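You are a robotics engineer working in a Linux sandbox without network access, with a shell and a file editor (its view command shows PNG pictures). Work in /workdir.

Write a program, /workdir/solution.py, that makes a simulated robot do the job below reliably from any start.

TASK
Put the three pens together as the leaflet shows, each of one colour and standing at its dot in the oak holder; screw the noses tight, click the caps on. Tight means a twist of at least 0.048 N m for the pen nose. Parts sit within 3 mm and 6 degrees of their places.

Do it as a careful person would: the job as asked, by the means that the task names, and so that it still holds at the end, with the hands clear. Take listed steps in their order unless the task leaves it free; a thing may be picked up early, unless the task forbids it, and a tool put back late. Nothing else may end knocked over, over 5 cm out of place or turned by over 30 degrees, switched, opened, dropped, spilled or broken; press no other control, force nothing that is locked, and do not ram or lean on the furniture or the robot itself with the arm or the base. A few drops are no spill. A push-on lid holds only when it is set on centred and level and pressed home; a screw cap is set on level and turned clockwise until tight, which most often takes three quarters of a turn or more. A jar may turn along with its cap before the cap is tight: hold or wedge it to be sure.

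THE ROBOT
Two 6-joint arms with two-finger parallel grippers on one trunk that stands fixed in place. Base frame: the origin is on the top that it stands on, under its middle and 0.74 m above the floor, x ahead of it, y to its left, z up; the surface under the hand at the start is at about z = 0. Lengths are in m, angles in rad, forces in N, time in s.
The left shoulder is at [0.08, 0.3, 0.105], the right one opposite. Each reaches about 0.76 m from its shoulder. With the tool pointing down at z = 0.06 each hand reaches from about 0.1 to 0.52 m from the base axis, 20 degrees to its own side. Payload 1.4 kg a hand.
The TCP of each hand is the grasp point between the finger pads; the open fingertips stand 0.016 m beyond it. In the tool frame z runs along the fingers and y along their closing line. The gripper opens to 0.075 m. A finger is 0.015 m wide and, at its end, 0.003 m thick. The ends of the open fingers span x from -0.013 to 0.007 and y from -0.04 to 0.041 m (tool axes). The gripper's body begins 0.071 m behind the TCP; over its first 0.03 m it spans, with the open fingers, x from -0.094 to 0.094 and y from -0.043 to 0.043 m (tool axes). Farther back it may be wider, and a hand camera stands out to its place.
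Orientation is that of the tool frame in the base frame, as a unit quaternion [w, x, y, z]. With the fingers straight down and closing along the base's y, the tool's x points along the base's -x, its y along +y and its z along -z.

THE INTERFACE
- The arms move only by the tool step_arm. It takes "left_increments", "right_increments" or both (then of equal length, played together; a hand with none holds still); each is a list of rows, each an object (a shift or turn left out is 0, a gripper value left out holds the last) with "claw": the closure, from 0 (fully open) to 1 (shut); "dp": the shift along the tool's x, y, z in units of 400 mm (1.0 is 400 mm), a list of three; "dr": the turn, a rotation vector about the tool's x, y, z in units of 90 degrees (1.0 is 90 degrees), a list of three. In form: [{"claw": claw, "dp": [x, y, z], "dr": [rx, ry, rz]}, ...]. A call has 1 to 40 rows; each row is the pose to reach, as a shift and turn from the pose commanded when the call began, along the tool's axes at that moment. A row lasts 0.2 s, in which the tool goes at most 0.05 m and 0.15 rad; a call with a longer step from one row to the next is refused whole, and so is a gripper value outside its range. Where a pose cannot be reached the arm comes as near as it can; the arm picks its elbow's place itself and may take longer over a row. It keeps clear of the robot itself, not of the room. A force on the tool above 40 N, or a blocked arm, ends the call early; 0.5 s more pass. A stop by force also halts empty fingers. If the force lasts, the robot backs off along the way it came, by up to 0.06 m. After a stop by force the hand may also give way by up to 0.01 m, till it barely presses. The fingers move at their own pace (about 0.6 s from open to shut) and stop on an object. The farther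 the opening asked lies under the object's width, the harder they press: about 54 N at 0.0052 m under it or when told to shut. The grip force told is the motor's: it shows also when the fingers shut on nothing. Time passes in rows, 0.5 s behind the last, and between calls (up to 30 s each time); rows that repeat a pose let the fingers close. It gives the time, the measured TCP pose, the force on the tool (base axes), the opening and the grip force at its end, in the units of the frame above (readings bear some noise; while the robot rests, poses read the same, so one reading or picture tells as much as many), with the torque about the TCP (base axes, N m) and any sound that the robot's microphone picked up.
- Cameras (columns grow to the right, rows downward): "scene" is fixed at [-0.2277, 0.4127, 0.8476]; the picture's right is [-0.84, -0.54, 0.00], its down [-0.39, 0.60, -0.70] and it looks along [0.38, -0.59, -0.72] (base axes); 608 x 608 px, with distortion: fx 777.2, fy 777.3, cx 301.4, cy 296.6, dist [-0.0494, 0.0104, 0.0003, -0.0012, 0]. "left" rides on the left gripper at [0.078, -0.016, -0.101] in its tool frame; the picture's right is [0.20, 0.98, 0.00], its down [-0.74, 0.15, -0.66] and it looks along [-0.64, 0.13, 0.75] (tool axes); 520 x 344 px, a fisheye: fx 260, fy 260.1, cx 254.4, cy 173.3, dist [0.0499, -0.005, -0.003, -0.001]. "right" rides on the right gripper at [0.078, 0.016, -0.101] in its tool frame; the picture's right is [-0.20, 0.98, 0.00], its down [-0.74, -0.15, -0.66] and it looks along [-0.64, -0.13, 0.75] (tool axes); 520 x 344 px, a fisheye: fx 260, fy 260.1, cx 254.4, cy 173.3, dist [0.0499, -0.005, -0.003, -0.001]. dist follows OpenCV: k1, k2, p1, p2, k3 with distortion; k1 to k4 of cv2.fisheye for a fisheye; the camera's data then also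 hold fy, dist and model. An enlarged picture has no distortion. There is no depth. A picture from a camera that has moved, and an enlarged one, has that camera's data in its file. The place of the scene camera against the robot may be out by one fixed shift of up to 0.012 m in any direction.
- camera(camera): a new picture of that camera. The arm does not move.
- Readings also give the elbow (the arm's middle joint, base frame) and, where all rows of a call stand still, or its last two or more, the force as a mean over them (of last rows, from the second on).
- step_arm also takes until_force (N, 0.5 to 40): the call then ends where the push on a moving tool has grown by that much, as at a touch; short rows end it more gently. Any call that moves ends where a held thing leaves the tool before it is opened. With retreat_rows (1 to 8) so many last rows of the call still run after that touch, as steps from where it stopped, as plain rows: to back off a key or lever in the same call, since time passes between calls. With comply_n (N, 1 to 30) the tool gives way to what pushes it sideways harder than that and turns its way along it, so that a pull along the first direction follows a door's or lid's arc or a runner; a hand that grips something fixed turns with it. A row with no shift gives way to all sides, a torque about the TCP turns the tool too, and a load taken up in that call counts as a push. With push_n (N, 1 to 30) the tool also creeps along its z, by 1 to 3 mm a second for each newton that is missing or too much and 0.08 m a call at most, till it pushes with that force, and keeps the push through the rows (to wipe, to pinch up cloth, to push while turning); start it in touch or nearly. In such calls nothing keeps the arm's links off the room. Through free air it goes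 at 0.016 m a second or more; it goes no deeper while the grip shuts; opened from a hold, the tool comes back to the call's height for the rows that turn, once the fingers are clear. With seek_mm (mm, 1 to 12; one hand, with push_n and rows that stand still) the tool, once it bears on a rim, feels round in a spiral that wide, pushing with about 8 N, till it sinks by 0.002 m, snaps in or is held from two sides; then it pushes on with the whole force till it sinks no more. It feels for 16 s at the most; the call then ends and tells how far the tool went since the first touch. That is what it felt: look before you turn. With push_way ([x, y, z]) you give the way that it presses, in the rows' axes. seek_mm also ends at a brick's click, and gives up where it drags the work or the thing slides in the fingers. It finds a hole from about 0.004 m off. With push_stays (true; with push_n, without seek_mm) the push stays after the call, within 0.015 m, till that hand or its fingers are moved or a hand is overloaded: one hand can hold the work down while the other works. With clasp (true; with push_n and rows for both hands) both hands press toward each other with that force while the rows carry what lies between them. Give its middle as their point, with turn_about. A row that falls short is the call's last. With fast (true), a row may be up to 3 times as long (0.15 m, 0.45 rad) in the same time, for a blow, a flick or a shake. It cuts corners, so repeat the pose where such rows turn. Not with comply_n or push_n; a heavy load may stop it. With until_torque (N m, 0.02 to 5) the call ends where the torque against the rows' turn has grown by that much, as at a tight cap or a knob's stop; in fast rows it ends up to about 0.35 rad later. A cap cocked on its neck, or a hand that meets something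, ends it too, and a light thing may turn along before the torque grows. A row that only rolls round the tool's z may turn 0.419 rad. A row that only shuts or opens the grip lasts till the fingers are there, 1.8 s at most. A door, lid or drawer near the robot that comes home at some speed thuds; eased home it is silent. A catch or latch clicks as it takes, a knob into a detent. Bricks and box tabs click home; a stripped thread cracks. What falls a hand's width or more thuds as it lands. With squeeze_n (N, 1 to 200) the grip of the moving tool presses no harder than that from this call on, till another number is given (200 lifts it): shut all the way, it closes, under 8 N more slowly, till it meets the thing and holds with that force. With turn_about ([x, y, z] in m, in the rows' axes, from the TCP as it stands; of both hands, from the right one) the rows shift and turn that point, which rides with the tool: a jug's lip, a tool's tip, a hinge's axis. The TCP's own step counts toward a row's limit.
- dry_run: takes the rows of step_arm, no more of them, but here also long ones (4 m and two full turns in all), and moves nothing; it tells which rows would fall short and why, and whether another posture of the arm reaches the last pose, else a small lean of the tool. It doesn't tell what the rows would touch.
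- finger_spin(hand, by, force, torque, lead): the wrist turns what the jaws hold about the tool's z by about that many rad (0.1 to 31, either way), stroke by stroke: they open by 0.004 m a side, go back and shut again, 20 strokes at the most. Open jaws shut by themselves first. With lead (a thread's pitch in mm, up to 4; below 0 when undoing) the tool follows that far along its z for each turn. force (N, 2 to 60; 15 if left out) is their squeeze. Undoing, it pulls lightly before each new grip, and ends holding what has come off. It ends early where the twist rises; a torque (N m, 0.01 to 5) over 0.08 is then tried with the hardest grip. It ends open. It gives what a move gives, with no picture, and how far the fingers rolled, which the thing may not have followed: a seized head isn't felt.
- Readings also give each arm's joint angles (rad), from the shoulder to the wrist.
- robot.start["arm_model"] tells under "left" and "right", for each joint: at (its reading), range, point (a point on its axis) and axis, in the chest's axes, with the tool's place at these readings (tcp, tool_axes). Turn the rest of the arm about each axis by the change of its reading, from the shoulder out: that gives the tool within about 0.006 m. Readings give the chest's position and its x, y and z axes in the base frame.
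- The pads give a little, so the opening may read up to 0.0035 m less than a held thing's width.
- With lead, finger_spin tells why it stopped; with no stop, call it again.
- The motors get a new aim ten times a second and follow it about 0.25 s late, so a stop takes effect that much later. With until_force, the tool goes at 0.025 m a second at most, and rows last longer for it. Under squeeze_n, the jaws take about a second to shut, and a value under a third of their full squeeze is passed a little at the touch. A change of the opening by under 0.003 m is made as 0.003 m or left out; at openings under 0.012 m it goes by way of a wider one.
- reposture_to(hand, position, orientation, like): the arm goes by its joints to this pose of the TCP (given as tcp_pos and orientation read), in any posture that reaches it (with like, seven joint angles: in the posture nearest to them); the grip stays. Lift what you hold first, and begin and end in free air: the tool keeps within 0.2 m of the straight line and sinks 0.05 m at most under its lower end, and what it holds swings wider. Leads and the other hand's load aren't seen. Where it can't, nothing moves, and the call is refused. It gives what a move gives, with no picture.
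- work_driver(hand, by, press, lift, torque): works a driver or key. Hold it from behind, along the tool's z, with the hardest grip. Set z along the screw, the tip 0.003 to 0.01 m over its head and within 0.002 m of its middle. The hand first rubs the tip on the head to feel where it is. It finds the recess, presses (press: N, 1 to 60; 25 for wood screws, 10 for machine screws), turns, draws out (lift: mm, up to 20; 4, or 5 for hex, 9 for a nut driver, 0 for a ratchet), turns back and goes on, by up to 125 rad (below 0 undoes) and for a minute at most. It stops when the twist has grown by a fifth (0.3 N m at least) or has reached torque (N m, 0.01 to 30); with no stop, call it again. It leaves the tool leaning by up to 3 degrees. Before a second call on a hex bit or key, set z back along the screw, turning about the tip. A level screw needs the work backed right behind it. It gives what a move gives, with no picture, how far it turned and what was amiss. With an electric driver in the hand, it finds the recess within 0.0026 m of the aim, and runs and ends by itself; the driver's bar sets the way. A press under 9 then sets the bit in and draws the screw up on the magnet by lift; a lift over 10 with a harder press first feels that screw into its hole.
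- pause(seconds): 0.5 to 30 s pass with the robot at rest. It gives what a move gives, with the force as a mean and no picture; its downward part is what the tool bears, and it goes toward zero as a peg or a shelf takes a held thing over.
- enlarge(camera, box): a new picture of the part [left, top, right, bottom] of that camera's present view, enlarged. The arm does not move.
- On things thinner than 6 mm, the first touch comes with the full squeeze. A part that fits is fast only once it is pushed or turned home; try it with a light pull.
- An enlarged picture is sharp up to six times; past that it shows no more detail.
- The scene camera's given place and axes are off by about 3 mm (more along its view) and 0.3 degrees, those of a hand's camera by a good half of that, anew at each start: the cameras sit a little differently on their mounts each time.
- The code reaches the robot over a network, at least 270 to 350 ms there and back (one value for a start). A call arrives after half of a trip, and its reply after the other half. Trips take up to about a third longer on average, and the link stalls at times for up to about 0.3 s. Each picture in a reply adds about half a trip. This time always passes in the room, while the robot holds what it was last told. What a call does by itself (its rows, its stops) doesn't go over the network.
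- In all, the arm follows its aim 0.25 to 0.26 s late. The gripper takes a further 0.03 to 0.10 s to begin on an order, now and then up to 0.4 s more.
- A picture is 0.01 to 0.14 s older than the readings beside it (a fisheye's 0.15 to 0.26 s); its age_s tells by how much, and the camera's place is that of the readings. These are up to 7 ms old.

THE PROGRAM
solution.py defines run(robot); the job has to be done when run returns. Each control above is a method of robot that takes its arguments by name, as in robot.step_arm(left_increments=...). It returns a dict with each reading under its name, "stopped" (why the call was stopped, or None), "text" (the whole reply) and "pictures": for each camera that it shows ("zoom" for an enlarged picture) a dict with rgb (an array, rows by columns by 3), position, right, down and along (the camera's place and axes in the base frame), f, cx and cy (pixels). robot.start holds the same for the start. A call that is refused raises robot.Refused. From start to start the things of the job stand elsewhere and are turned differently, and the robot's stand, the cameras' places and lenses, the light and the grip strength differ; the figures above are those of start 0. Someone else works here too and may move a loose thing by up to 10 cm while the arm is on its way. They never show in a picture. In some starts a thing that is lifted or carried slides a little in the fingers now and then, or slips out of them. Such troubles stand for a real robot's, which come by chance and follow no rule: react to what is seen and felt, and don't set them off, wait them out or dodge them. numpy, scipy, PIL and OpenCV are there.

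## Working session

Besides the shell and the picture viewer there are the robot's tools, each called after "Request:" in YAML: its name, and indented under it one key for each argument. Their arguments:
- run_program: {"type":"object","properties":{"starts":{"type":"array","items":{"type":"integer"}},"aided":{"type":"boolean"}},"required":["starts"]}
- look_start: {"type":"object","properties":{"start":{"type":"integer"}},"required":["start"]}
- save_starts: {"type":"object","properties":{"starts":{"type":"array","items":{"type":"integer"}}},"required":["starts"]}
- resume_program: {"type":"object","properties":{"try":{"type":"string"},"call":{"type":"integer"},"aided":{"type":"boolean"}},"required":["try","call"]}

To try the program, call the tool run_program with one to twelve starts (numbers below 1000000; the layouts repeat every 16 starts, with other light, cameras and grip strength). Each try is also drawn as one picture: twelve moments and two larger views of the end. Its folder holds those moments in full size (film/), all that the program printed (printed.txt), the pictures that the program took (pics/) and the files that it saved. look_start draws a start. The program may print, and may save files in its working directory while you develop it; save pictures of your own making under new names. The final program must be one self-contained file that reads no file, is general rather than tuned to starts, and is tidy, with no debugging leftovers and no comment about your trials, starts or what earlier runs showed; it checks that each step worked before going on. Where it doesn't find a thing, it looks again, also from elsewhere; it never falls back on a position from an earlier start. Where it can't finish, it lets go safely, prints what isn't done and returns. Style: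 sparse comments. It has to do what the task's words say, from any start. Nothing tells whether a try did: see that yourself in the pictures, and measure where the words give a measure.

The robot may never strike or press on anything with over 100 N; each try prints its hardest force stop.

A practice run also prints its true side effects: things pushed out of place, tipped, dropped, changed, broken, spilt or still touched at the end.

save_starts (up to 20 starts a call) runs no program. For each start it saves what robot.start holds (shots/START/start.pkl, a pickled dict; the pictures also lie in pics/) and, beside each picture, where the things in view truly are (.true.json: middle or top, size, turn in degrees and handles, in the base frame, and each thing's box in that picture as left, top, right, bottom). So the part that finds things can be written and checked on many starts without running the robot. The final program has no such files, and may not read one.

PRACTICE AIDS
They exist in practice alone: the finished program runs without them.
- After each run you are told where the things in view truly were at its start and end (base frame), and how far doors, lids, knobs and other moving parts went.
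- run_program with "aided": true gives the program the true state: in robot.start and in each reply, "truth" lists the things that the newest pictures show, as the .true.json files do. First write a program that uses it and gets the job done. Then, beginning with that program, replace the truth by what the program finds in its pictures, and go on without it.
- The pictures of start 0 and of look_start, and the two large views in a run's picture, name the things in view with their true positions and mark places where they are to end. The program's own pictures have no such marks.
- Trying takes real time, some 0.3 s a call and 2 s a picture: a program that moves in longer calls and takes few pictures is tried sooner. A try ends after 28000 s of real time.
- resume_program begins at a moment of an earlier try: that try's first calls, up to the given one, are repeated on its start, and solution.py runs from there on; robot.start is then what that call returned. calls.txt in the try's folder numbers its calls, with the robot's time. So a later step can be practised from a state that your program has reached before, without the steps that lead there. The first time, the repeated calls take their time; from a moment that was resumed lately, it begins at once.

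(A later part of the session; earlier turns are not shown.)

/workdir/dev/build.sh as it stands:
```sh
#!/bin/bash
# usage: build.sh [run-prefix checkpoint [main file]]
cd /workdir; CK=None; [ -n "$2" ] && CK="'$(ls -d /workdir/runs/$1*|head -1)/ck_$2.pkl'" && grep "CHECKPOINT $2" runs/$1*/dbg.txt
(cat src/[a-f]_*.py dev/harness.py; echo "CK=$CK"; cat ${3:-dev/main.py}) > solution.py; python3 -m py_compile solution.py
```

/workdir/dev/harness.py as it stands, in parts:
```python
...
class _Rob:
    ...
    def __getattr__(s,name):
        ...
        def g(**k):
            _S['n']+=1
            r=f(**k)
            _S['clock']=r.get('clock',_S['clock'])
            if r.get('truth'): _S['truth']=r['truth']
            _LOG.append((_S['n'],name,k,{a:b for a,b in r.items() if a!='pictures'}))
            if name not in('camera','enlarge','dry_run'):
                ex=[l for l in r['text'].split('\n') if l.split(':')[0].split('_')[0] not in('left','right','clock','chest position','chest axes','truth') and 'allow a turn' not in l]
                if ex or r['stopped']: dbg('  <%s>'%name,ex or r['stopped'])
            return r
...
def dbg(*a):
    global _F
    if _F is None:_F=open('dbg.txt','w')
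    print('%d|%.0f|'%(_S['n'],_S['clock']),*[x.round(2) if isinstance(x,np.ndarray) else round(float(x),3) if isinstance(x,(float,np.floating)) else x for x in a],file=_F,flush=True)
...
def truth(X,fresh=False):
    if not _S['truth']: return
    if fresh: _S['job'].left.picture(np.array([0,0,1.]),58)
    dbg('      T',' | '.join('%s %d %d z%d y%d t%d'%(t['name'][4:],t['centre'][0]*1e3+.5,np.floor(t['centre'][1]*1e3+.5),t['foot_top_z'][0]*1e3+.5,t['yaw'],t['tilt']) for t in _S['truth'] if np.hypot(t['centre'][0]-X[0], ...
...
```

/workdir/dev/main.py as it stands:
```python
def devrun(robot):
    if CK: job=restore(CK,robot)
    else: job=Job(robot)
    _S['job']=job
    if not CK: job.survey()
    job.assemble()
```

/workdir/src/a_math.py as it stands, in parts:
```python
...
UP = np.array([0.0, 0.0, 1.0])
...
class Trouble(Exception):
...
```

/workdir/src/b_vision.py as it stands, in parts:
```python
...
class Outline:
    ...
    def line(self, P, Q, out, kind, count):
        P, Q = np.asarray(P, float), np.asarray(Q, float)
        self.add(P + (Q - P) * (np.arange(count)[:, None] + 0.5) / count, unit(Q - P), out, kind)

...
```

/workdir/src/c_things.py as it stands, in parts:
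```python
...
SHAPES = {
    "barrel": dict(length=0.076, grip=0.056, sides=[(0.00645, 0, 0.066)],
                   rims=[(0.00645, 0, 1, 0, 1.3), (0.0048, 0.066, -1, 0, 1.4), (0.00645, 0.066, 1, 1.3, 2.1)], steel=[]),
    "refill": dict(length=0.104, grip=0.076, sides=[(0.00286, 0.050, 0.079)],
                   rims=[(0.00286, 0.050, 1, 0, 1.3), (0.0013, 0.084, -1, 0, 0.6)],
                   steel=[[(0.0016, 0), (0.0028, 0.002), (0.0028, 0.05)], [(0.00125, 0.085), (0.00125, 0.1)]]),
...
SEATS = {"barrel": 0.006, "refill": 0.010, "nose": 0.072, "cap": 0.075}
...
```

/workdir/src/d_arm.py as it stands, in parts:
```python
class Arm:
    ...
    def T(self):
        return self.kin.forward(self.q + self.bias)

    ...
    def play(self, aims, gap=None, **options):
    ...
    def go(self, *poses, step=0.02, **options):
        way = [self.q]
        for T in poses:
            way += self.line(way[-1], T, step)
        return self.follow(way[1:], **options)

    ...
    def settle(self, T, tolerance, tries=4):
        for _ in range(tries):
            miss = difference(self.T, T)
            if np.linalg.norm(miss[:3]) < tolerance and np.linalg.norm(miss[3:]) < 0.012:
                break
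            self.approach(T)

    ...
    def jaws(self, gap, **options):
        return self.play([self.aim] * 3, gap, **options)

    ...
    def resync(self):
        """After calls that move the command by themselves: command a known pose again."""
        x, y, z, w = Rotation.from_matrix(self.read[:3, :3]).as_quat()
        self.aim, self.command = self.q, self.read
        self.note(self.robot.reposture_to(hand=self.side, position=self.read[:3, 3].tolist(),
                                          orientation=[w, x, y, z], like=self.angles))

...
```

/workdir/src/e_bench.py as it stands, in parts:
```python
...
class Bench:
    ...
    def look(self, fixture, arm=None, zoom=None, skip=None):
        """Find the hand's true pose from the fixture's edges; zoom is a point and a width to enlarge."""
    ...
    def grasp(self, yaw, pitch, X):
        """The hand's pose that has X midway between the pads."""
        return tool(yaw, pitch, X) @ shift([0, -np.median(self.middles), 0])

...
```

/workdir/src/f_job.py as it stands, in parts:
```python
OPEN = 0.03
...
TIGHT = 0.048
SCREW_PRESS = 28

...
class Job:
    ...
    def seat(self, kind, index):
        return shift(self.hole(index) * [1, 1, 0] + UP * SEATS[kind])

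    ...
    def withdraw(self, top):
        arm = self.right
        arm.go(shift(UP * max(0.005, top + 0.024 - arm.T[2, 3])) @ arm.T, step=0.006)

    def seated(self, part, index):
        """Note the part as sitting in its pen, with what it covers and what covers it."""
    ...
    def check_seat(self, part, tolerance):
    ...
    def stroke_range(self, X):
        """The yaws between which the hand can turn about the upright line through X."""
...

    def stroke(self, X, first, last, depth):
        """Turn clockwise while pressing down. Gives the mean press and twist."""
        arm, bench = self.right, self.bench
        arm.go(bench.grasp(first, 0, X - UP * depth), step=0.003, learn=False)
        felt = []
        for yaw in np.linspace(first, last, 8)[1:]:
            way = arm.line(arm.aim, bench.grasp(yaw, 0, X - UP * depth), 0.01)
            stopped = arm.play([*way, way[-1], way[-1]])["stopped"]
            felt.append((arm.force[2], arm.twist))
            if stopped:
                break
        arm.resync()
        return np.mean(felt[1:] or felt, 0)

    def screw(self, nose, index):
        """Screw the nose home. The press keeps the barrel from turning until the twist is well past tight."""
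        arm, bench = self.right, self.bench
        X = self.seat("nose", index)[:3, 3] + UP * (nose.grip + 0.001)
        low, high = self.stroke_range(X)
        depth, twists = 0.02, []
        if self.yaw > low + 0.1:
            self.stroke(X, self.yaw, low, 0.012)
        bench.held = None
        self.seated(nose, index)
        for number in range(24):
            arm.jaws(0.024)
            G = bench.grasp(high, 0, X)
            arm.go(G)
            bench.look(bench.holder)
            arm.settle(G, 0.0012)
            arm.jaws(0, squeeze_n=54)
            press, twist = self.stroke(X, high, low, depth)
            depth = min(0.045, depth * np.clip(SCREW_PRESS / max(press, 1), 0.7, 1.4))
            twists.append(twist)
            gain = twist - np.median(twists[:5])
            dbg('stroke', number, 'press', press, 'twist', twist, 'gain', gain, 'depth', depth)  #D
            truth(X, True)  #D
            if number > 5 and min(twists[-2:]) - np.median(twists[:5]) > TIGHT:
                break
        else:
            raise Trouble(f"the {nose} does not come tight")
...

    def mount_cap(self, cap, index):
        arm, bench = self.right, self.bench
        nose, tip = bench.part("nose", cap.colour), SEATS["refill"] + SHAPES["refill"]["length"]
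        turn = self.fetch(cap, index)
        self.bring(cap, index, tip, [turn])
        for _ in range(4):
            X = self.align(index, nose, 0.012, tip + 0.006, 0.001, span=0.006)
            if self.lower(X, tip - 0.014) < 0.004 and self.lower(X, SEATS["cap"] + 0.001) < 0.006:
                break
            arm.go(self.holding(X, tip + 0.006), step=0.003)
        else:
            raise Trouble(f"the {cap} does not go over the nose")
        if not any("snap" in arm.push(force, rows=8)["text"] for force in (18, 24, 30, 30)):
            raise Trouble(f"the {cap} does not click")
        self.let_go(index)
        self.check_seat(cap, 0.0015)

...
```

```bash
cd /workdir && sed -i "s/and 'allow a turn' not in l\]/and 'allow a turn' not in l and 'stops so far' not in l]/; s/dbg('  <%s>'%name,ex or r\['stopped'\])/dbg('  <%s>'%name,[e[:110] for e in ex] or r['stopped'])/" dev/harness.py; grep -v "look \|choice\|travel\|stops so far.*N'\]$" runs/035_start0/dbg.txt | sed "s/'stops so far[^']*', //" | cut -c1-130 | awk -F'|' '$1<470' | grep -v "sight right.*refill\|sight right.*barrel"
```

```text
160|0| CHECKPOINT 03 call 160
181|280| shut green refill 4.3 [0.35 0.52 0.04]
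196|304|     sight left green barrel 0.949 56 [0.49 0.67] lean -0.184
196|304|     sight left green refill 0.981 53 [1.32 1.02] lean 0.064
196|304|   hold [-1.43 -1.63 -0.73] [-19.8    0.09 -53.77] rise 0.58
196|304| align green refill 0 [0.33 2.22 2.9 ] tilt [-0.41 -0.48]
196|304|       T barrel 193 -225 z6 y162 t0 | refill 193 -223 z93 y-165 t0
201|309|     sight left green barrel 0.968 60 [-0.02  0.52] lean -0.197
201|309|     sight left green refill 0.959 47 [-0.03  0.38] lean -0.144
201|309|   hold [-1.16 -1.56 -0.66] [-19.66   0.08 -53.82] rise 0.567
201|309| align green refill 1 [0.98 1.6  1.69] tilt [-0.77 -0.54]
201|309|       T barrel 193 -225 z6 y162 t0 | refill 193 -224 z92 y-165 t1
206|313|     sight left green barrel 0.937 59 [0.02 0.53] lean -0.169
206|313|     sight left green refill 1.0 50 [-0.02  0.7 ] lean 0.008
206|313|   hold [-1.21 -1.56 -0.83] [-19.67   0.09 -53.82] rise 0.533
206|313| align green refill 2 [1.23 0.82 0.35] tilt [-0.28 -0.2 ]
206|313|       T barrel 193 -225 z6 y162 t0 | refill 194 -224 z91 y-165 t0
211|318|     sight left green barrel 0.968 61 [-0.    0.47] lean -0.203
211|318|     sight left green refill 0.982 54 [-0.11  0.44] lean 0.239
211|318|   hold [-1.38 -1.51 -0.7 ] [-19.89   0.1  -53.74] rise 0.523
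211|318| align green refill 0 [-0.63 -0.9   0.81] tilt [0.3  0.24]
211|318|       T barrel 193 -225 z6 y162 t0 | refill 193 -226 z85 y-165 t1
216|322|     sight left green barrel 0.937 59 [0.02 0.39] lean -0.195
216|322|     sight left green refill 0.926 50 [ 0.11 -0.02] lean -0.116
216|322|   hold [-1.19 -1.59 -0.3 ] [-19.78   0.09 -53.78] rise 0.401
216|322| align green refill 1 [ 0.58 -0.25 -1.84] tilt [-0.16 -0.03]
216|322|       T barrel 193 -225 z6 y162 t0 | refill 193 -225 z83 y-165 t0
221|326|     sight left green barrel 0.968 61 [-0.02  0.36] lean -0.207
221|326|     sight left green refill 0.98 50 [-0.18  0.84] lean 0.096
221|326|   hold [-1.31 -1.58 -0.78] [-19.87   0.1  -53.74] rise 0.372
221|326| align green refill 2 [-0.52  0.23  1.  ] tilt [ 0.33 -0.28]
221|326|       T barrel 193 -225 z6 y162 t0 | refill 193 -225 z86 y-165 t0
222|330| lower 0.076 [-0.61 -0.82 -0.58] F [ 2.7 -1.6  4.2]
223|337| lower 0.028 [-0.83 -1.1  -0.45] F [2.3 2.9 2.8]
228|342|     sight left green refill 1.0 32 [0.42 0.63] lean -0.033
228|342| CHECK green refill [0.42 0.63] 0.033 1.0
228|342|       T barrel 192 -225 z6 y162 t0 | refill 193 -226 z10 y-165 t0
228|342| CHECKPOINT 04 call 228
246|379| shut red refill 4.3 [ 0.4   0.26 -0.32]
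261|400|     sight left red barrel 0.967 59 [0.79 0.42] lean -0.17
261|400|     sight left red refill 0.942 49 [1.34 0.23] lean -0.078
261|400|   hold [-0.67 -1.54  0.3 ] [-19.64   0.12 -53.83] rise 0.295
261|400| align red refill 0 [0.77 1.41 1.12] tilt [-0.06  0.07]
261|400|       T barrel 193 -160 z6 y-90 t0 | refill 194 -158 z91 y-165 t0
266|405|     sight left red barrel 0.985 64 [-0.48  0.28] lean -0.216
266|405|     sight left red refill 1.0 55 [-0.46  0.15] lean -0.115
266|405|   hold [-0.03 -1.48  0.23] [-19.53   0.11 -53.87] rise 0.327
266|405| align red refill 0 [0.5  0.22 0.04] tilt [-0.43 -0.23]
266|405|       T barrel 193 -160 z6 y-90 t0 | refill 193 -160 z85 y-165 t0
271|409|     sight left red barrel 1.0 64 [-0.31  0.28] lean -0.24
271|409|     sight left red refill 0.906 48 [-0.42  0.54] lean -0.031
271|409|   hold [ 0.32 -1.41 -0.18] [-19.5    0.11 -53.88] rise 0.32
271|409| align red refill 1 [-0.55  0.26 -0.08] tilt [ 0.12 -0.02]
271|409|       T barrel 193 -160 z6 y-90 t0 | refill 193 -160 z85 y-165 t0
276|413|     sight left red barrel 1.0 64 [-0.04  0.3 ] lean -0.243
276|413|     sight left red refill 1.0 52 [0.01 0.24] lean -0.119
276|413|   hold [ 0.47 -1.43 -0.19] [-19.39   0.1  -53.92] rise 0.287
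276|413| align red refill 2 [ 0.32  0.91 -0.4 ] tilt [-0.   -0.27]
276|413|       T barrel 193 -160 z6 y-90 t0 | refill 194 -159 z84 y-165 t0
281|418|     sight left red barrel 1.0 64 [0.1 0.3] lean -0.284
281|418|     sight left red refill 0.942 49 [0.17 0.24] lean -0.078
281|418|   hold [ 0.44 -1.5  -0.08] [-19.32   0.1  -53.94] rise 0.322
281|418| align red refill 3 [ 0.93 -0.38 -0.55] tilt [-0.46 -0.24]
281|418|       T barrel 193 -160 z6 y-90 t0 | refill 194 -161 z84 y-165 t0
286|422|     sight left red barrel 1.0 64 [-0.04  0.29] lean -0.26
286|422|     sight left red refill 1.0 50 [-0.24  0.17] lean 0.043
286|422|   hold [ 0.65 -1.39 -0.03] [-19.36   0.1  -53.93] rise 0.328
286|422| align red refill 4 [ 0.57 -0.1   0.91] tilt [-0.04  0.01]
286|422|       T barrel 193 -160 z6 y-90 t0 | refill 194 -160 z86 y-165 t0
287|426| lower 0.076 [-0.79 -0.97  0.08] F [1.5 1.9 2.8]
288|433| lower 0.028 [-0.3  -1.16 -0.35] F [0.4 2.7 3.1]
293|438|     sight left red refill 1.0 32 [-0.31  0.26] lean -0.287
293|438| CHECK red refill [-0.31  0.26] 0.287 1.0
293|438|       T barrel 193 -160 z6 y-89 t0 | refill 193 -160 z10 y-166 t0
293|438| CHECKPOINT 05 call 293
310|470| shut blue refill 4.3 [-0.26  0.44 -1.53]
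325|488|     sight left blue barrel 1.0 84 [0.57 0.57] lean 0.07
325|488|     sight left blue refill 0.958 46 [0.41 0.63] lean -0.64
325|488|   hold [-0.98 -1.69 -2.19] [-18.77  -0.1  -54.14] rise 0.53
325|488| align blue refill 0 [0.9  0.62 0.79] tilt [-0.94 -0.06]
325|488|       T barrel 193 -95 z6 y-90 t0 | refill 193 -95 z91 y-120 t1
330|492|     sight left blue barrel 1.0 84 [-0.   0.5] lean 0.075
330|492|     sight left blue refill 1.0 54 [-0.21  0.7 ] lean 0.33
330|492|   hold [-1.27 -1.58 -2.33] [-19.08  -0.08 -54.03] rise 0.527
330|492| align blue refill 0 [ 0.24 -0.48  1.45] tilt [ 0.3  -0.07]
330|492|       T barrel 193 -95 z6 y-90 t0 | refill 193 -96 z86 y-120 t0
335|497|     sight left blue barrel 1.0 84 [0.   0.44] lean 0.098
335|497|     sight left blue refill 0.981 53 [0.04 0.37] lean -0.037
335|497|   hold [-1.21 -1.58 -2.21] [-19.05  -0.08 -54.04] rise 0.517
335|497| align blue refill 1 [ 0.39 -1.36 -1.18] tilt [0.14 0.2 ]
335|497|       T barrel 193 -95 z6 y-90 t0 | refill 193 -97 z84 y-120 t0
340|501|     sight left blue barrel 1.0 84 [0.01 0.53] lean 0.104
340|501|     sight left blue refill 1.0 52 [0.01 0.67] lean 0.127
340|501|   hold [-1.42 -1.64 -2.26] [-19.17  -0.07 -54.  ] rise 0.554
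340|501| align blue refill 2 [-0.21  1.21 -0.36] tilt [ 0.04 -0.42]
340|501|       T barrel 193 -95 z6 y-90 t0 | refill 193 -94 z84 y-120 t0
345|505|     sight left blue barrel 1.0 84 [-0.03  0.52] lean 0.117
345|505|     sight left blue refill 0.863 44 [-0.02  0.45] lean -0.036
345|505|   hold [-1.32 -1.66 -2.19] [-19.13  -0.07 -54.01] rise 0.563
345|505| align blue refill 3 [0.81 1.03 0.65] tilt [-0.1  -0.15]
345|505|       T barrel 193 -95 z6 y-90 t0 | refill 194 -94 z85 y-120 t0
350|510|     sight left blue barrel 1.0 84 [-0.01  0.48] lean 0.122
350|510|     sight left blue refill 0.981 51 [0.1  0.44] lean 0.003
350|510|   hold [-1.39 -1.62 -2.1 ] [-19.13  -0.07 -54.01] rise 0.526
350|510| align blue refill 4 [ 0.13 -0.11 -0.18] tilt [-0.08 -0.07]
350|510|       T barrel 193 -95 z6 y-90 t0 | refill 193 -95 z84 y-120 t0
351|514| lower 0.076 [ 0.6  -0.34  0.46] F [1.6 3.6 3.2]
352|520| lower 0.028 [0.46 0.64 0.75] F [1.7 2.8 2.5]
357|525|     sight left blue refill 1.0 32 [0.51 0.74] lean 0.143
357|525| CHECK blue refill [0.51 0.74] 0.143 1.0
357|525|       T barrel 193 -95 z6 y-90 t0 | refill 193 -96 z10 y-121 t0
357|525| CHECKPOINT 06 call 357
368|545| shut green nose 11.2 [0.45 0.74 0.18]
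383|563|     sight left green refill 0.906 29 [0.88 0.7 ] lean -0.021
383|563|     sight right green nose 0.929 26 [0.82 0.16] lean -0.074
383|563|     sight left green nose 0.932 41 [0.58 1.  ] lean -0.043
383|563|   hold [-1.33 -1.32 -0.32] [  0.16  -0.07 -57.3 ] rise 0.54
383|563| align green nose 0 [-1.34  2.75  1.  ] tilt [0.05 0.16]
383|563|       T barrel 192 -225 z6 y162 t0 | refill 193 -226 z10 y-165 t0 | nose 192 -223 z119 y31 t1
388|567|     sight left green refill 1.0 32 [0.06 0.49] lean -0.07
388|567|     sight right green nose 1.0 25 [-0.13 -0.79] lean -0.042
388|567|     sight left green nose 0.956 43 [0.06 0.42] lean -0.015
388|567|   hold [-1.34 -1.45 -0.24] [  0.18  -0.07 -57.3 ] rise 0.482
388|567| align green nose 1 [ 0.14 -0.36 -0.45] tilt [-0.14  0.04]
388|567|       T barrel 192 -225 z6 y162 t0 | refill 193 -226 z10 y-165 t0 | nose 193 -226 z118 y31 t1
389|572| lower 0.096 [ 0.6  -0.2  -0.85] F [2.2 1.5 1.6]
394|575|     sight left green barrel 1.0 61 [0.74 0.37] lean -0.12
394|575|     sight right green nose 1.0 25 [ 0.04 -0.79] lean -0.043
394|575|     sight left green nose 1.0 39 [-0.07  0.3 ] lean -0.022
394|575|   hold [-1.29 -1.39 -0.2 ] [  0.2   -0.06 -57.3 ] rise 0.356
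394|575| align green nose 0 [-1.18 -0.62  0.2 ] tilt [-0.09  0.13]
394|575|       T barrel 192 -225 z6 y162 t0 | refill 193 -226 z10 y-165 t0 | nose 191 -226 z84 y31 t1
399|579|     sight left green barrel 0.984 63 [-0.04  0.17] lean -0.175
399|579|     sight right green nose 1.0 26 [ 0.03 -0.71] lean -0.037
399|579|     sight left green nose 0.974 38 [-0.15  0.16] lean -0.002
399|579|   hold [-1.15 -1.34 -0.2 ] [  0.2   -0.06 -57.3 ] rise 0.174
399|579| align green nose 1 [-0.08  0.3   0.08] tilt [0.06 0.01]
399|579|       T barrel 192 -225 z6 y162 t0 | refill 193 -226 z10 y-165 t0 | nose 193 -225 z84 y31 t0
400|584| lower 0.073 [-0.3  -0.08  1.72] F [1.5 1.8 4.8]
401|585| lower 0.073 [-0.57  0.58  1.38] F [2.3 1.8 6.3]
401|585| CHECKPOINT on_green call 401
409|585| range [-28.12  91.89]
432|630| stroke 0 press 19.367 twist 0.078 gain 0.0 depth 0.028
433|630|       T barrel 192 -224 z6 y148 t1 | refill 191 -224 z10 y180 t1 | nose 192 -224 z74 y-145 t1
439|646|   <step_arm> ['stopped in row 12 (right hand): the force on the tool passed its limit at 40 N (the readings are from afte
440|648|   <step_arm> ['stopped in row 6 (right hand): the force on the tool passed its limit at 40 N (the readings are from after
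441|649| stroke 1 press 4.1 twist 0.02 gain -0.029 depth 0.039
442|649|       T barrel 192 -226 z6 y146 t2 | refill 191 -226 z10 y178 t2 | nose 191 -226 z74 y-163 t2
447|659|   <step_arm> ['stopped in row 15 (right hand): the force on the tool passed its limit at 40 N (the readings are from afte
448|661|   <step_arm> ['stopped in row 6 (right hand): the force on the tool passed its limit at 44 N (the readings are from after
449|662| stroke 2 press 4.9 twist -0.09 gain -0.11 depth 0.045
450|662|       T barrel 192 -226 z6 y146 t2 | refill 192 -226 z10 y180 t3 | nose 191 -226 z74 y-177 t2
455|671|   <step_arm> ['stopped in row 12 (right hand): the force on the tool passed its limit at 40 N (the readings are from afte
456|673|   <step_arm> ['stopped in row 6 (right hand): the force on the tool passed its limit at 47 N (the readings are from after
457|674| stroke 3 press 4.1 twist -0.05 gain -0.035 depth 0.045
458|674|       T barrel 193 -226 z6 y146 t2 | refill 192 -226 z10 y180 t2 | nose 192 -227 z74 y169 t2
463|684|   <step_arm> ['stopped in row 16 (right hand): the force on the tool passed its limit at 40 N (the readings are from afte
464|686|   <step_arm> ['stopped in row 7 (right hand): the force on the tool passed its limit at 48 N (the readings are from after
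465|687| stroke 4 press 4.5 twist -0.08 gain -0.03 depth 0.045
466|687|       T barrel 192 -226 z6 y147 t2 | refill 191 -226 z10 y-180 t2 | nose 191 -226 z74 y155 t2
  File "solution.py", line 1329, in run
    try: devrun(rob)
         ~~~~~~^^^^^
  File "solution.py", line 1342, in devrun
    job.assemble()
    ~~~~~~~~~~~~^^
  File "solution.py", line 1251, in assemble
    {"nose": self.mount_nose, "cap": self.mount_cap}.get(part.kind, self.insert)(part, index)
    ~~~~~~~~~~~~~~~~~~~~~~~~~~~~~~~~~~~~~~~~~~~~~~~~~~~~~~~~~~~~~~~~~~~~~~~~~~~~^^^^^^^^^^^^^
  File "solution.py", line 1164, in mount_nose
    self.screw(nose, index)
    ~~~~~~~~~~^^^^^^^^^^^^^
  File "solution.py", line 1220, in screw
    raise Trouble(f"the {nose} does not come tight")
```

```bash
cd /workdir && cat > dev/lg.py <<'E'
import sys,pickle,glob,numpy as np
np.set_printoptions(precision=1,suppress=True,linewidth=200)
L=pickle.load(open(glob.glob('/workdir/runs/%s*/log.pkl'%sys.argv[1])[0],'rb'))
a,b=map(int,sys.argv[2:4])
for n,name,k,r in L:
    if a<=n<=b and name not in('camera','enlarge','dry_run'):
        s='left' if 'left_increments' in k else 'right'
        rows=k.get(s+'_increments')
        print(n,name[:4],s[0],*( (len(rows),np.array(rows[-1].get('dp'))*400,np.array(rows[-1].get('dr',[0,0,0]))*90) if rows else ()),{a:b for a,b in k.items() if a.split('_')[0] in('push','seek','squeeze') and a!='push_way'} or '','p',np.array(r[s+'_tcp_pos'])*1e3,'q6',r[s+'_joint angles'][-1],'F',r[s+'_wrist_force'],'M',r[s+'_ft_torque'],'gap',round(r[s+'_finger_gap']*1e3,1),r['stopped'] or '')
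E
python3 dev/lg.py 035 400 441; grep -l push_n dev/*.py; cat dev/x4.py; grep -n "def " dev/xlib2.py
```

```text
400 step r 8 [ 0.5 -0.5 12.6] [0.8 0.7 0.4]  p [ 192.8 -222.9   96.7] q6 -0.044 F [1.5, 1.8, 4.8] M [-0.04, 0.04, -0.03] gap 11.2 
401 step r 5 [-0.5  1.8 -0.1] [-0.8  0.  16.3]  p [ 192.5 -221.9   96.4] q6 0.162 F [2.3, 1.8, 6.3] M [-0.01, -0.01, 0.09] gap 11.2 
410 step r 7 [-0.5 -2.8 13.6] [ 0.9  0.4 -0.8]  p [ 191.9 -222.9   95.6] q6 0.164 F [0.9, 3.6, 19.1] M [-0.02, -0.03, -0.05] gap 11.2 
411 step r 4 [-1.6  1.8 -5.2] [-0.2 -0.8  5.9]  p [ 191.8 -222.5   96.1] q6 0.229 F [2.1, 1.8, 14.2] M [0.01, -0.03, 0.08] gap 11.2 
412 step r 4 [-0.  0. -0.] [ 0.  -0.   6.4]  p [ 191.9 -222.7   96.1] q6 0.316 F [1.7, 0.7, 13.0] M [-0.02, -0.07, 0.06] gap 11.2 
413 step r 4 [-0.  0. -0.] [ 0.  -0.   6.4]  p [ 191.6 -222.3   96.2] q6 0.403 F [1.5, 1.0, 13.8] M [-0.02, -0.04, 0.06] gap 11.2 
414 step r 4 [-0.  0.  0.] [ 0.  -0.   6.4]  p [ 191.4 -222.2   96.2] q6 0.494 F [1.8, 0.5, 14.2] M [-0.07, -0.07, 0.1] gap 11.2 
415 step r 4 [-0.  0.  0.] [ 0.  -0.   6.4]  p [ 191.1 -222.1   96.1] q6 0.583 F [1.3, 1.1, 14.4] M [-0.08, -0.02, 0.1] gap 11.2 
416 step r 4 [-0.  0.  0.] [ 0.  -0.   6.4]  p [ 190.7 -222.3   96.1] q6 0.674 F [0.3, 0.1, 15.4] M [-0.13, -0.02, 0.06] gap 11.2 
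417 step r 4 [-0.  0.  0.] [ 0.  -0.   6.4]  p [ 190.6 -222.2   96.2] q6 0.764 F [0.6, 1.3, 14.1] M [-0.14, -0.05, 0.07] gap 11.2 
418 repo r  p [ 190.  -222.1   96.8] q6 0.764 F [-0.3, -1.3, 3.4] M [0.02, -0.04, 0.0] gap 11.2 
419 step r 3 [-0. -0.  0.] [-0.  0. -0.]  p [ 189.9 -222.    96.9] q6 0.764 F [1.1, 0.0, 0.6] M [-0.01, 0.05, -0.06] gap 24.1 
420 step r 24 [-1.9 -4.2  2. ] [   1.3    0.8 -119.6]  p [ 194.3 -221.8   95.5] q6 -0.878 F [3.4, 0.8, 2.5] M [0.12, 0.02, -0.08] gap 24.1 
422 step r 7 [-5.9 -1.8  1.8] [-0.2 -2.   0.7]  p [ 194.1 -220.6   95.3] q6 -0.881 F [1.4, 3.2, 3.0] M [-0.08, -0.01, -0.07] gap 24.1 
423 step r 3 [0. 0. 0.] [0. 0. 0.] {'squeeze_n': 54} p [ 193.7 -220.9   95.3] q6 -0.887 F [0.3, 2.2, 4.3] M [-0.02, 0.0, -0.09] gap 10.8 
424 step r 9 [ 0.6  2.1 23.3] [-0.8  1.6  0.6]  p [ 192.1 -222.4   92. ] q6 -0.876 F [0.0, 1.4, 23.9] M [0.13, 0.25, 0.08] gap 10.8 
425 step r 5 [-0.7 -3.4 -5.8] [ 0.7 -0.7 16.9]  p [ 191.8 -222.5   92.9] q6 -0.641 F [-4.2, 0.6, 19.7] M [0.1, 0.15, 0.08] gap 10.8 
426 step r 5 [-0.2 -0.1 -0. ] [ 0.  -0.  17.1]  p [ 191.3 -222.9   92.8] q6 -0.408 F [-1.9, 0.3, 17.8] M [0.04, 0.07, 0.11] gap 10.8 
427 step r 5 [-0.2 -0.1 -0.1] [ 0.  -0.  17.1]  p [ 190.5 -223.    92.8] q6 -0.171 F [-1.5, 0.6, 19.4] M [0.07, 0.07, 0.08] gap 10.8 
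428 step r 5 [-0.2 -0.1 -0.1] [ 0.  -0.  17.1]  p [ 190.1 -223.3   92.6] q6 0.058 F [-1.7, 0.4, 19.4] M [0.01, -0.06, 0.07] gap 10.8 
429 step r 5 [-0.2 -0.  -0.1] [ 0.  -0.  17.1]  p [ 190.3 -222.8   93.2] q6 0.284 F [-1.3, -0.3, 18.4] M [-0.05, -0.13, 0.09] gap 10.8 
430 step r 5 [-0.2 -0.  -0.1] [ 0.  -0.  17.1]  p [ 190.8 -221.5   94. ] q6 0.525 F [0.8, -0.3, 20.2] M [-0.03, -0.1, 0.04] gap 10.8 
431 step r 5 [-0.2 -0.  -0. ] [ 0.  -0.  17.1]  p [ 190.6 -221.3   94.1] q6 0.763 F [1.8, -1.0, 21.0] M [-0.1, -0.1, 0.08] gap 10.8 
432 repo r  p [ 189.9 -221.6   95.1] q6 0.763 F [0.0, -0.7, 3.7] M [0.02, -0.08, 0.02] gap 10.8 
434 step r 3 [ 0. -0.  0.] [-0. -0. -0.]  p [ 189.8 -221.5   95.2] q6 0.763 F [-0.1, -0.7, -0.3] M [0.0, 0.01, 0.03] gap 23.8 
435 step r 24 [ 1.4 -3.   1.2] [  -0.2    1.1 -119.2]  p [ 192.2 -220.4   94.8] q6 -0.874 F [3.3, 1.1, 1.9] M [0.05, -0.05, -0.06] gap 23.8 
437 step r 7 [-3.7 -3.9  1. ] [ 0.2 -1.3  0.6]  p [ 192.7 -219.2   94.8] q6 -0.876 F [2.1, 3.6, 2.3] M [-0.08, -0.04, -0.08] gap 23.8 
438 step r 3 [0. 0. 0.] [0. 0. 0.] {'squeeze_n': 54} p [ 193.4 -218.6   95. ] q6 -0.878 F [1.3, 2.4, 2.2] M [-0.02, 0.04, -0.08] gap 11.2 
439 step r 12 [ 3.2 -0.1 30.3] [-0.4  1.3  0.8]  p [ 192.4 -221.1   94.8] q6 -0.876 F [-1.3, 0.2, 4.4] M [0.05, 0.03, 0.03] gap 11.2 stopped in row 12 (right hand): the force on the tool passed its limit at 40 N (the readings are from after the stop); the commanded pose is now the measured one
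440 step r 6 [-1.   0.1 28. ] [-1.5  1.1 17.3]  p [ 192.5 -221.1   94.6] q6 -0.639 F [-1.7, 0.4, 4.1] M [0.09, 0.04, 0.02] gap 11.2 stopped in row 6 (right hand): the force on the tool passed its limit at 40 N (the readings are from after the stop); the commanded pose is now the measured one
441 repo r  p [ 192.4 -221.1   94.9] q6 -0.639 F [-0.1, 0.3, 1.6] M [0.07, -0.08, 0.02] gap 11.2 
dev/x2.py
dev/xlib2.py
CK='/workdir/runs/023_start9/ck_j3.pkl'
import os
def devrun(robot):
    job=restore(CK,robot);a=job.arm;job.held=None
    X=np.array([0.193,-0.095,0.094])
    P=lambda y,d=0:tool(rad(y),0,X-UP*d)
    for down in (0.040,0.040,0.040):
        a.jaws(0.024)
        a.go(P(75));job.look(job.holder);job.settle(P(75),0.0012)
        a.jaws(0,squeeze_n=54)
        a.go(P(75,down),step=0.003,learn=False);out=[]
        q0=a.aim-a.joints(P(75,down))[0]
        for y in range(60,-16,-15):
            r=a.play(a.line(a.joints(P(y+15,down))[0],P(y,down),0.003)+[a.joints(P(y,down))[0]]*2)
            out.append([*r['right_wrist_force'],*np.array(r['right_ft_torque'])*1e3,(a.aim-a.q)[5]*1e3])
        dbg('\n',np.array(out),'\nmean',np.mean(out,0),yaws(job))
        a.resync()
1:def pick(job,p,yaw,pitch,high=0.075,gap=0.032,squeeze=200):
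13:def carry_pose(job,yaw,pitch,X):
16:def push(job,n,rows=3,way=-UP,**k):
22:def hover(job,X,yaw,pitch,tag):
28:def seek(job,X,n,mm,tag):
32:def release(job,T,up,gap=0.032):
37:def truth(y=-0.095):
41:def spin(job,**k):
44:def sight(job,arm,view,part,z,span,tag=None):
50:    def prior(U):
57:def compare(job,target,z,span,tag=None,lock=True):
71:def dip(job,dz):
78:def creep(job,want,tol=0.00015):
93:def yaws(job,y=-0.095):
97:def stroke(job,X,y0,y1,off,squeeze):
```

```bash
cd /workdir && python3 - <<'E'
f='src/f_job.py'
s=open(f).read()
old=s[s.index('    def stroke(self'):s.index('    def mount_cap')]
new='''    def stroke(self, X, first, last, depth):
        """Turn clockwise while aiming that deep under X. Gives the mean press and twist, or None if it was stopped."""
        arm, bench = self.right, self.bench
        felt = []
        for yaw in np.linspace(first, last, 8):
            way = arm.line(arm.aim, bench.grasp(yaw, 0, X - UP * depth), 0.002)
            if arm.play([*way, way[-1], way[-1]])["stopped"]:
                return None
            felt.append((arm.force[2], arm.twist))
        dbg('   felt', np.array(felt).T[0], np.array(felt).T[1], (arm.aim - arm.q)[5] * 1e3)  #D
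        arm.resync()
        return np.mean(felt[1:], 0)

    def screw(self, nose, index):
        """Screw the nose home. The press keeps the barrel from turning until the twist is well past tight."""
        arm, bench = self.right, self.bench
        X = self.seat("nose", index)[:3, 3] + UP * (nose.grip + 0.001)
        low, high = self.stroke_range(X)
        if self.yaw > low + 0.1:
            self.stroke(X, self.yaw, low, 0.012)
        bench.held = None
        self.seated(nose, index)
        depth, wanted, turns, free, gains = 0.018, SCREW_PRESS, 0, [], []
        for _ in range(int(7 * 2 * np.pi / (high - low))):
            arm.jaws(0.024)
            G = bench.grasp(high, 0, X)
            arm.go(G)
            bench.look(bench.holder)
            arm.settle(G, 0.0012)
            arm.jaws(0, squeeze_n=54)
            felt = self.stroke(X, high, low, depth)
            if felt is None:
                depth, wanted = 0.85 * depth, wanted - 1
                continue
            press, twist = felt
            turns += (high - low) / (2 * np.pi)
            if turns < 2.4:
                free.append(twist)
            else:
                gains.append(twist - np.median(free))
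            dbg('stroke', turns, 'press', press, 'twist', twist, 'gain', gains[-1:], 'depth', depth)  #D
            truth(X, True)  #D
            if len(gains) > 1 and min(gains[-2:]) > TIGHT:
                break
            wanted = min(30, wanted + (turns > 4.2))
            depth = min(0.045, depth * np.clip(wanted / max(press, 1), 0.7, 1.25))
        else:
            raise Trouble(f"the {nose} does not come tight")
        arm.jaws(OPEN)
        self.withdraw(SEATS["refill"] + SHAPES["refill"]["length"])
        self.check_seat(nose, 0.0015)

'''
s=s.replace(old,new).replace("SCREW_PRESS = 28","SCREW_PRESS = 25")
open(f,'w').write(s)
E
cat > dev/d.sh <<'E'
#!/bin/bash
# usage: d.sh run pattern-to-drop [tail]
grep -v "${2:-look \|choice\|travel\|sight\|hold\|felt}" /workdir/runs/$1*/dbg.txt | cut -c1-${W:-150} | tail -${3:-80}
E
chmod +x dev/d.sh; dev/build.sh 035 06
```

```text
357|525| CHECKPOINT 06 call 357
```

Request:
resume_program:
  try: "035_start0"
  call: 357
  aided: true

```text
start 0: the program ran to its end; ended at 1306 s after 472 calls; force stops 2, the hardest at 40 N; side effects: pn nose green is still touched; picture: runs/036_start0/film.png
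truly, at the start (base frame, m): pen barrel middle [0.217, 0.075, 0.043], turned -90.0 degrees; pen refill middle [0.153, 0.025, 0.057], turned -90.0 degrees; pen barrel middle [0.217, 0.025, 0.043], turned -90.0 degrees; pen refill middle [0.153, 0.075, 0.057], turned -90.0 degrees; pen barrel middle [0.217, 0.125, 0.043], turned -90.0 degrees; pen refill middle [0.153, 0.125, 0.057], turned -90.0 degrees; pen nose middle [0.153, -0.445, 0.03], turned -90.0 degrees; pen cap middle [0.218, -0.395, 0.042], turned -90.0 degrees; pen nose middle [0.153, -0.345, 0.03], turned -90.0 degrees; pen cap middle [0.218, -0.345, 0.042], turned -90.0 degrees; pen nose middle [0.153, -0.395, 0.03], turned -90.0 degrees; pen cap middle [0.218, -0.445, 0.042], turned -90.0 degrees; leaflet middle [0.341, -0.048, 0.133], turned -89.0 degrees; magazine file middle [0.475, -0.68, 0.155], turned -92.0 degrees
truly, at the end (base frame, m): pen barrel middle [0.193, -0.095, 0.044], turned -90.0 degrees; pen refill middle [0.193, -0.096, 0.062], turned -121.0 degrees; pen barrel middle [0.193, -0.16, 0.044], turned -89.0 degrees; pen refill middle [0.193, -0.16, 0.062], turned -166.0 degrees; pen barrel middle [0.192, -0.224, 0.044], turned -68.0 degrees; pen refill middle [0.191, -0.223, 0.062], turned -33.0 degrees; pen nose middle [0.153, -0.445, 0.03], turned -90.0 degrees; pen cap middle [0.218, -0.395, 0.042], turned -90.0 degrees; pen nose middle [0.153, -0.345, 0.03], turned -90.0 degrees; pen cap middle [0.218, -0.345, 0.042], turned -90.0 degrees; pen nose middle [0.19, -0.223, 0.09], turned 169.0 degrees; pen cap middle [0.218, -0.445, 0.042], turned -90.0 degrees; leaflet middle [0.341, -0.048, 0.133], turned -89.0 degrees
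EXC Trouble('the green nose does not come tight')
```

```bash
cd /workdir && dev/d.sh 036 "" 130 | sed 's/| refill[^|]*//'
```

```text
357|0| CHECKPOINT 06 call 357
370|549| shut green nose 11.2 [-0.63 -0.5  -0.38]
385|567| align green nose 0 [ 1.09  1.56 -0.67] tilt [0.02 0.33]
385|567|       T barrel 192 -225 z6 y162 t0 | nose 194 -224 z117 y31 t1
390|571| align green nose 1 [-0.4  -0.38 -0.17] tilt [-0.24  0.16]
390|571|       T barrel 192 -225 z6 y162 t0 | nose 192 -226 z118 y30 t1
391|576| lower 0.096 [-0.17  0.4   0.7 ] F [1.4 2.8 2.7]
396|578| align green nose 0 [-0.46  0.46  1.26] tilt [-0.02 -0.13]
396|578|       T barrel 192 -225 z6 y162 t0 | nose 192 -225 z85 y30 t0
401|583| align green nose 1 [-0.57  0.3  -0.45] tilt [ 0.13 -0.  ]
401|583|       T barrel 192 -225 z6 y162 t0 | nose 192 -225 z84 y30 t0
406|587| align green nose 2 [-0.54  0.06  0.35] tilt [-0.22 -0.19]
406|587|       T barrel 192 -225 z6 y162 t0 | nose 192 -225 z84 y30 t1
411|591| align green nose 3 [0.62 0.62 0.72] tilt [-0.13 -0.21]
411|591|       T barrel 192 -225 z6 y162 t0 | nose 193 -225 z85 y30 t1
416|596| align green nose 4 [-0.59 -0.3  -0.2 ] tilt [-0.04 -0.06]
416|596|       T barrel 192 -225 z6 y162 t0 | nose 192 -226 z84 y30 t0
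421|600| align green nose 5 [-1.03 -0.72 -1.14] tilt [0.22 0.08]
421|600|       T barrel 192 -225 z6 y162 t0 | nose 192 -226 z83 y30 t0
426|604| align green nose 6 [0.34 0.48 0.21] tilt [-0.07 -0.24]
426|604|       T barrel 192 -225 z6 y162 t0 | nose 193 -225 z84 y30 t0
431|608| align green nose 7 [0.07 0.38 0.04] tilt [-0.08 -0.19]
431|608|       T barrel 192 -225 z6 y162 t0 | nose 193 -225 z84 y30 t0
432|613| lower 0.073 [-0.68 -1.31  8.04] F [ 2.2  2.4 12.2]
433|615| lower 0.073 [-0.69 -0.04  8.4 ] F [ 2.3  1.6 12.8]
439|619| align green nose 0 [ 1.2  -0.69  0.83] tilt [-0.31 -0.1 ]
439|619|       T barrel 193 -225 z6 y157 t0 | nose 194 -226 z85 y30 t1
444|624| align green nose 1 [ 0.96 -0.92  0.36] tilt [-0.12 -0.09]
444|624|       T barrel 193 -225 z6 y157 t0 | nose 194 -226 z84 y30 t0
449|628| align green nose 2 [-0.44 -0.96 -0.73] tilt [0.1  0.06]
449|628|       T barrel 193 -225 z6 y157 t0 | nose 192 -226 z83 y30 t0
454|632| align green nose 3 [-0.82 -0.28 -0.64] tilt [ 0.14 -0.09]
454|632|       T barrel 193 -225 z6 y157 t0 | nose 192 -226 z83 y30 t0
459|636| align green nose 4 [-0.25  0.6   0.23] tilt [-0.05 -0.16]
459|636|       T barrel 193 -225 z6 y157 t0 | nose 192 -225 z84 y30 t0
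464|641| align green nose 5 [-1.02  0.75 -0.35] tilt [ 0.06 -0.07]
464|641|       T barrel 193 -225 z6 y157 t0 | nose 192 -225 z84 y30 t0
469|645| align green nose 6 [-0.45  1.08 -0.23] tilt [-0.03 -0.2 ]
469|645|       T barrel 193 -225 z6 y157 t0 | nose 192 -224 z84 y30 t0
474|649| align green nose 7 [-1.28  0.1  -0.77] tilt [ 0.19 -0.07]
474|649|       T barrel 193 -225 z6 y157 t0 | nose 191 -225 z83 y30 t0
479|653| align green nose 8 [-0.22 -1.73 -0.79] tilt [-0.02  0.25]
479|653|       T barrel 193 -225 z6 y157 t0 | nose 192 -227 z83 y31 t1
480|658| lower 0.073 [-0.85 -1.15  8.09] F [ 3.4  2.8 12.3]
481|660| lower 0.073 [-1.2  -0.93  7.96] F [ 1.5  2.5 10.5]
487|664| align green nose 0 [ 1.14 -0.36  1.3 ] tilt [-0.26 -0.21]
487|664|       T barrel 193 -225 z6 y154 t0 | nose 194 -226 z85 y30 t1
492|669| align green nose 1 [0.18 0.82 0.98] tilt [-0.08 -0.27]
492|669|       T barrel 193 -225 z6 y154 t0 | nose 193 -225 z85 y31 t0
497|673| align green nose 2 [-1.29  0.1  -0.27] tilt [ 0.08 -0.01]
497|673|       T barrel 193 -225 z6 y154 t0 | nose 191 -225 z84 y30 t0
502|677| align green nose 3 [-0.11  0.16 -0.26] tilt [ 0.25 -0.05]
502|677|       T barrel 193 -225 z6 y154 t0 | nose 193 -225 z84 y31 t0
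503|682| lower 0.073 [-0.16 -0.61  1.66] F [2.5 1.3 6.9]
504|684| lower 0.073 [-1.22  0.11  1.84] F [0.9 0.6 3.7]
504|684| CHECKPOINT on_green call 504
512|684| range [-28.12  91.89]
536|731| stroke 0.333 press 16.843 twist 0.071 gain [] depth 0.018
537|731|       T barrel 193 -224 z6 y142 t2 | nose 192 -223 z74 y-147 t1
551|760| stroke 0.667 press 21.229 twist 0.084 gain [] depth 0.022
552|760|       T barrel 192 -224 z6 y136 t1 | nose 191 -224 z74 y95 t1
567|792| stroke 1.0 press 24.943 twist 0.091 gain [] depth 0.026
568|792|       T barrel 192 -224 z6 y131 t1 | nose 191 -224 z74 y-23 t1
577|812|   <step_arm> ['stopped in row 3 (right hand): the force on the tool passed its limit at 40 N (the readings are from after the']
594|844| stroke 1.333 press 22.1 twist 0.084 gain [] depth 0.023
595|844|       T barrel 192 -224 z6 y122 t2 | nose 192 -223 z73 y179 t2
610|876| stroke 1.667 press 22.071 twist 0.063 gain [] depth 0.025
611|876|       T barrel 192 -224 z6 y115 t2 | nose 191 -223 z73 y61 t2
628|912| stroke 2.0 press 22.457 twist 0.079 gain [] depth 0.027
629|912|       T barrel 192 -224 z6 y108 t1 | nose 191 -224 z73 y-61 t1
638|933|   <step_arm> ['stopped in row 5 (right hand): the force on the tool passed its limit at 40 N (the readings are from after the']
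653|963| stroke 2.333 press 26.143 twist 0.079 gain [] depth 0.024
654|963|       T barrel 192 -224 z6 y102 t1 | nose 191 -224 z72 y112 t1
670|996| stroke 2.667 press 21.4 twist 0.071 gain [np.float64(-0.007142857142857159)] depth 0.021
671|996|       T barrel 192 -224 z6 y97 t1 | nose 192 -224 z72 y-5 t1
685|1025| stroke 3.0 press 21.386 twist 0.12 gain [np.float64(0.041428571428571426)] depth 0.023
686|1025|       T barrel 192 -224 z6 y1 t2 | nose 191 -224 z72 y-122 t2
700|1054| stroke 3.333 press 22.9 twist 0.114 gain [np.float64(0.0357142857142857)] depth 0.025
701|1054|       T barrel 192 -224 z6 y-116 t1 | nose 191 -224 z72 y121 t1
714|1081| stroke 3.667 press 22.843 twist 0.109 gain [np.float64(0.02999999999999997)] depth 0.025
715|1081|       T barrel 192 -224 z6 y127 t1 | nose 192 -224 z72 y4 t1
728|1109| stroke 4.0 press 23.243 twist 0.129 gain [np.float64(0.05)] depth 0.025
729|1109|       T barrel 192 -224 z6 y16 t2 | nose 190 -223 z72 y-107 t2
742|1136| stroke 4.333 press 22.743 twist 0.12 gain [np.float64(0.04142857142857141)] depth 0.025
743|1136|       T barrel 192 -224 z6 y-101 t1 | nose 192 -224 z72 y136 t1
756|1163| stroke 4.667 press 23.743 twist 0.104 gain [np.float64(0.025714285714285703)] depth 0.026
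757|1163|       T barrel 192 -224 z6 y141 t1 | nose 191 -224 z72 y18 t1
770|1190| stroke 5.0 press 25.314 twist 0.111 gain [np.float64(0.032857142857142835)] depth 0.027
771|1190|       T barrel 192 -224 z6 y24 t1 | nose 191 -224 z72 y-99 t1
784|1218| stroke 5.333 press 24.957 twist 0.116 gain [np.float64(0.037142857142857116)] depth 0.028
785|1218|       T barrel 192 -224 z6 y-94 t1 | nose 191 -224 z72 y143 t1
798|1246| stroke 5.667 press 27.671 twist 0.156 gain [np.float64(0.07714285714285711)] depth 0.03
799|1246|       T barrel 192 -224 z6 y158 t3 | nose 190 -223 z72 y35 t3
814|1278| stroke 6.0 press 27.586 twist 0.124 gain [np.float64(0.04571428571428571)] depth 0.031
815|1278|       T barrel 192 -224 z6 y40 t1 | nose 192 -224 z72 y-83 t1
828|1306| stroke 6.333 press 27.943 twist 0.124 gain [np.float64(0.04571428571428568)] depth 0.032
829|1306|       T barrel 192 -224 z5 y-68 t3 | nose 190 -223 z72 y169 t2
829|1306| EXC Traceback (most recent call last):
  File "solution.py", line 1336, in run
    try: devrun(rob)
         ~~~~~~^^^^^
  File "solution.py", line 1349, in devrun
    job.assemble()
    ~~~~~~~~~~~~^^
  File "solution.py", line 1258, in assemble
    {"nose": self.mount_nose, "cap": self.mount_cap}.get(part.kind, self.insert)(part, index)
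    ~~~~~~~~~~~~~~~~~~~~~~~~~~~~~~~~~~~~~~~~~~~~~~~~~~~~~~~~~~~~~~~~~~~~~~~~~~~~^^^^^^^^^^^^^
  File "solution.py", line 1164, in mount_nose
    self.screw(nose, index)
    ~~~~~~~~~~^^^^^^^^^^^^^
  File "solution.py", line 1227, in screw
    raise Trouble(f"the {nose} does not come tight")
<run_path>.Trouble: the green nose does not come tight

829|1306| real time 402.826 cpu 12.85
```

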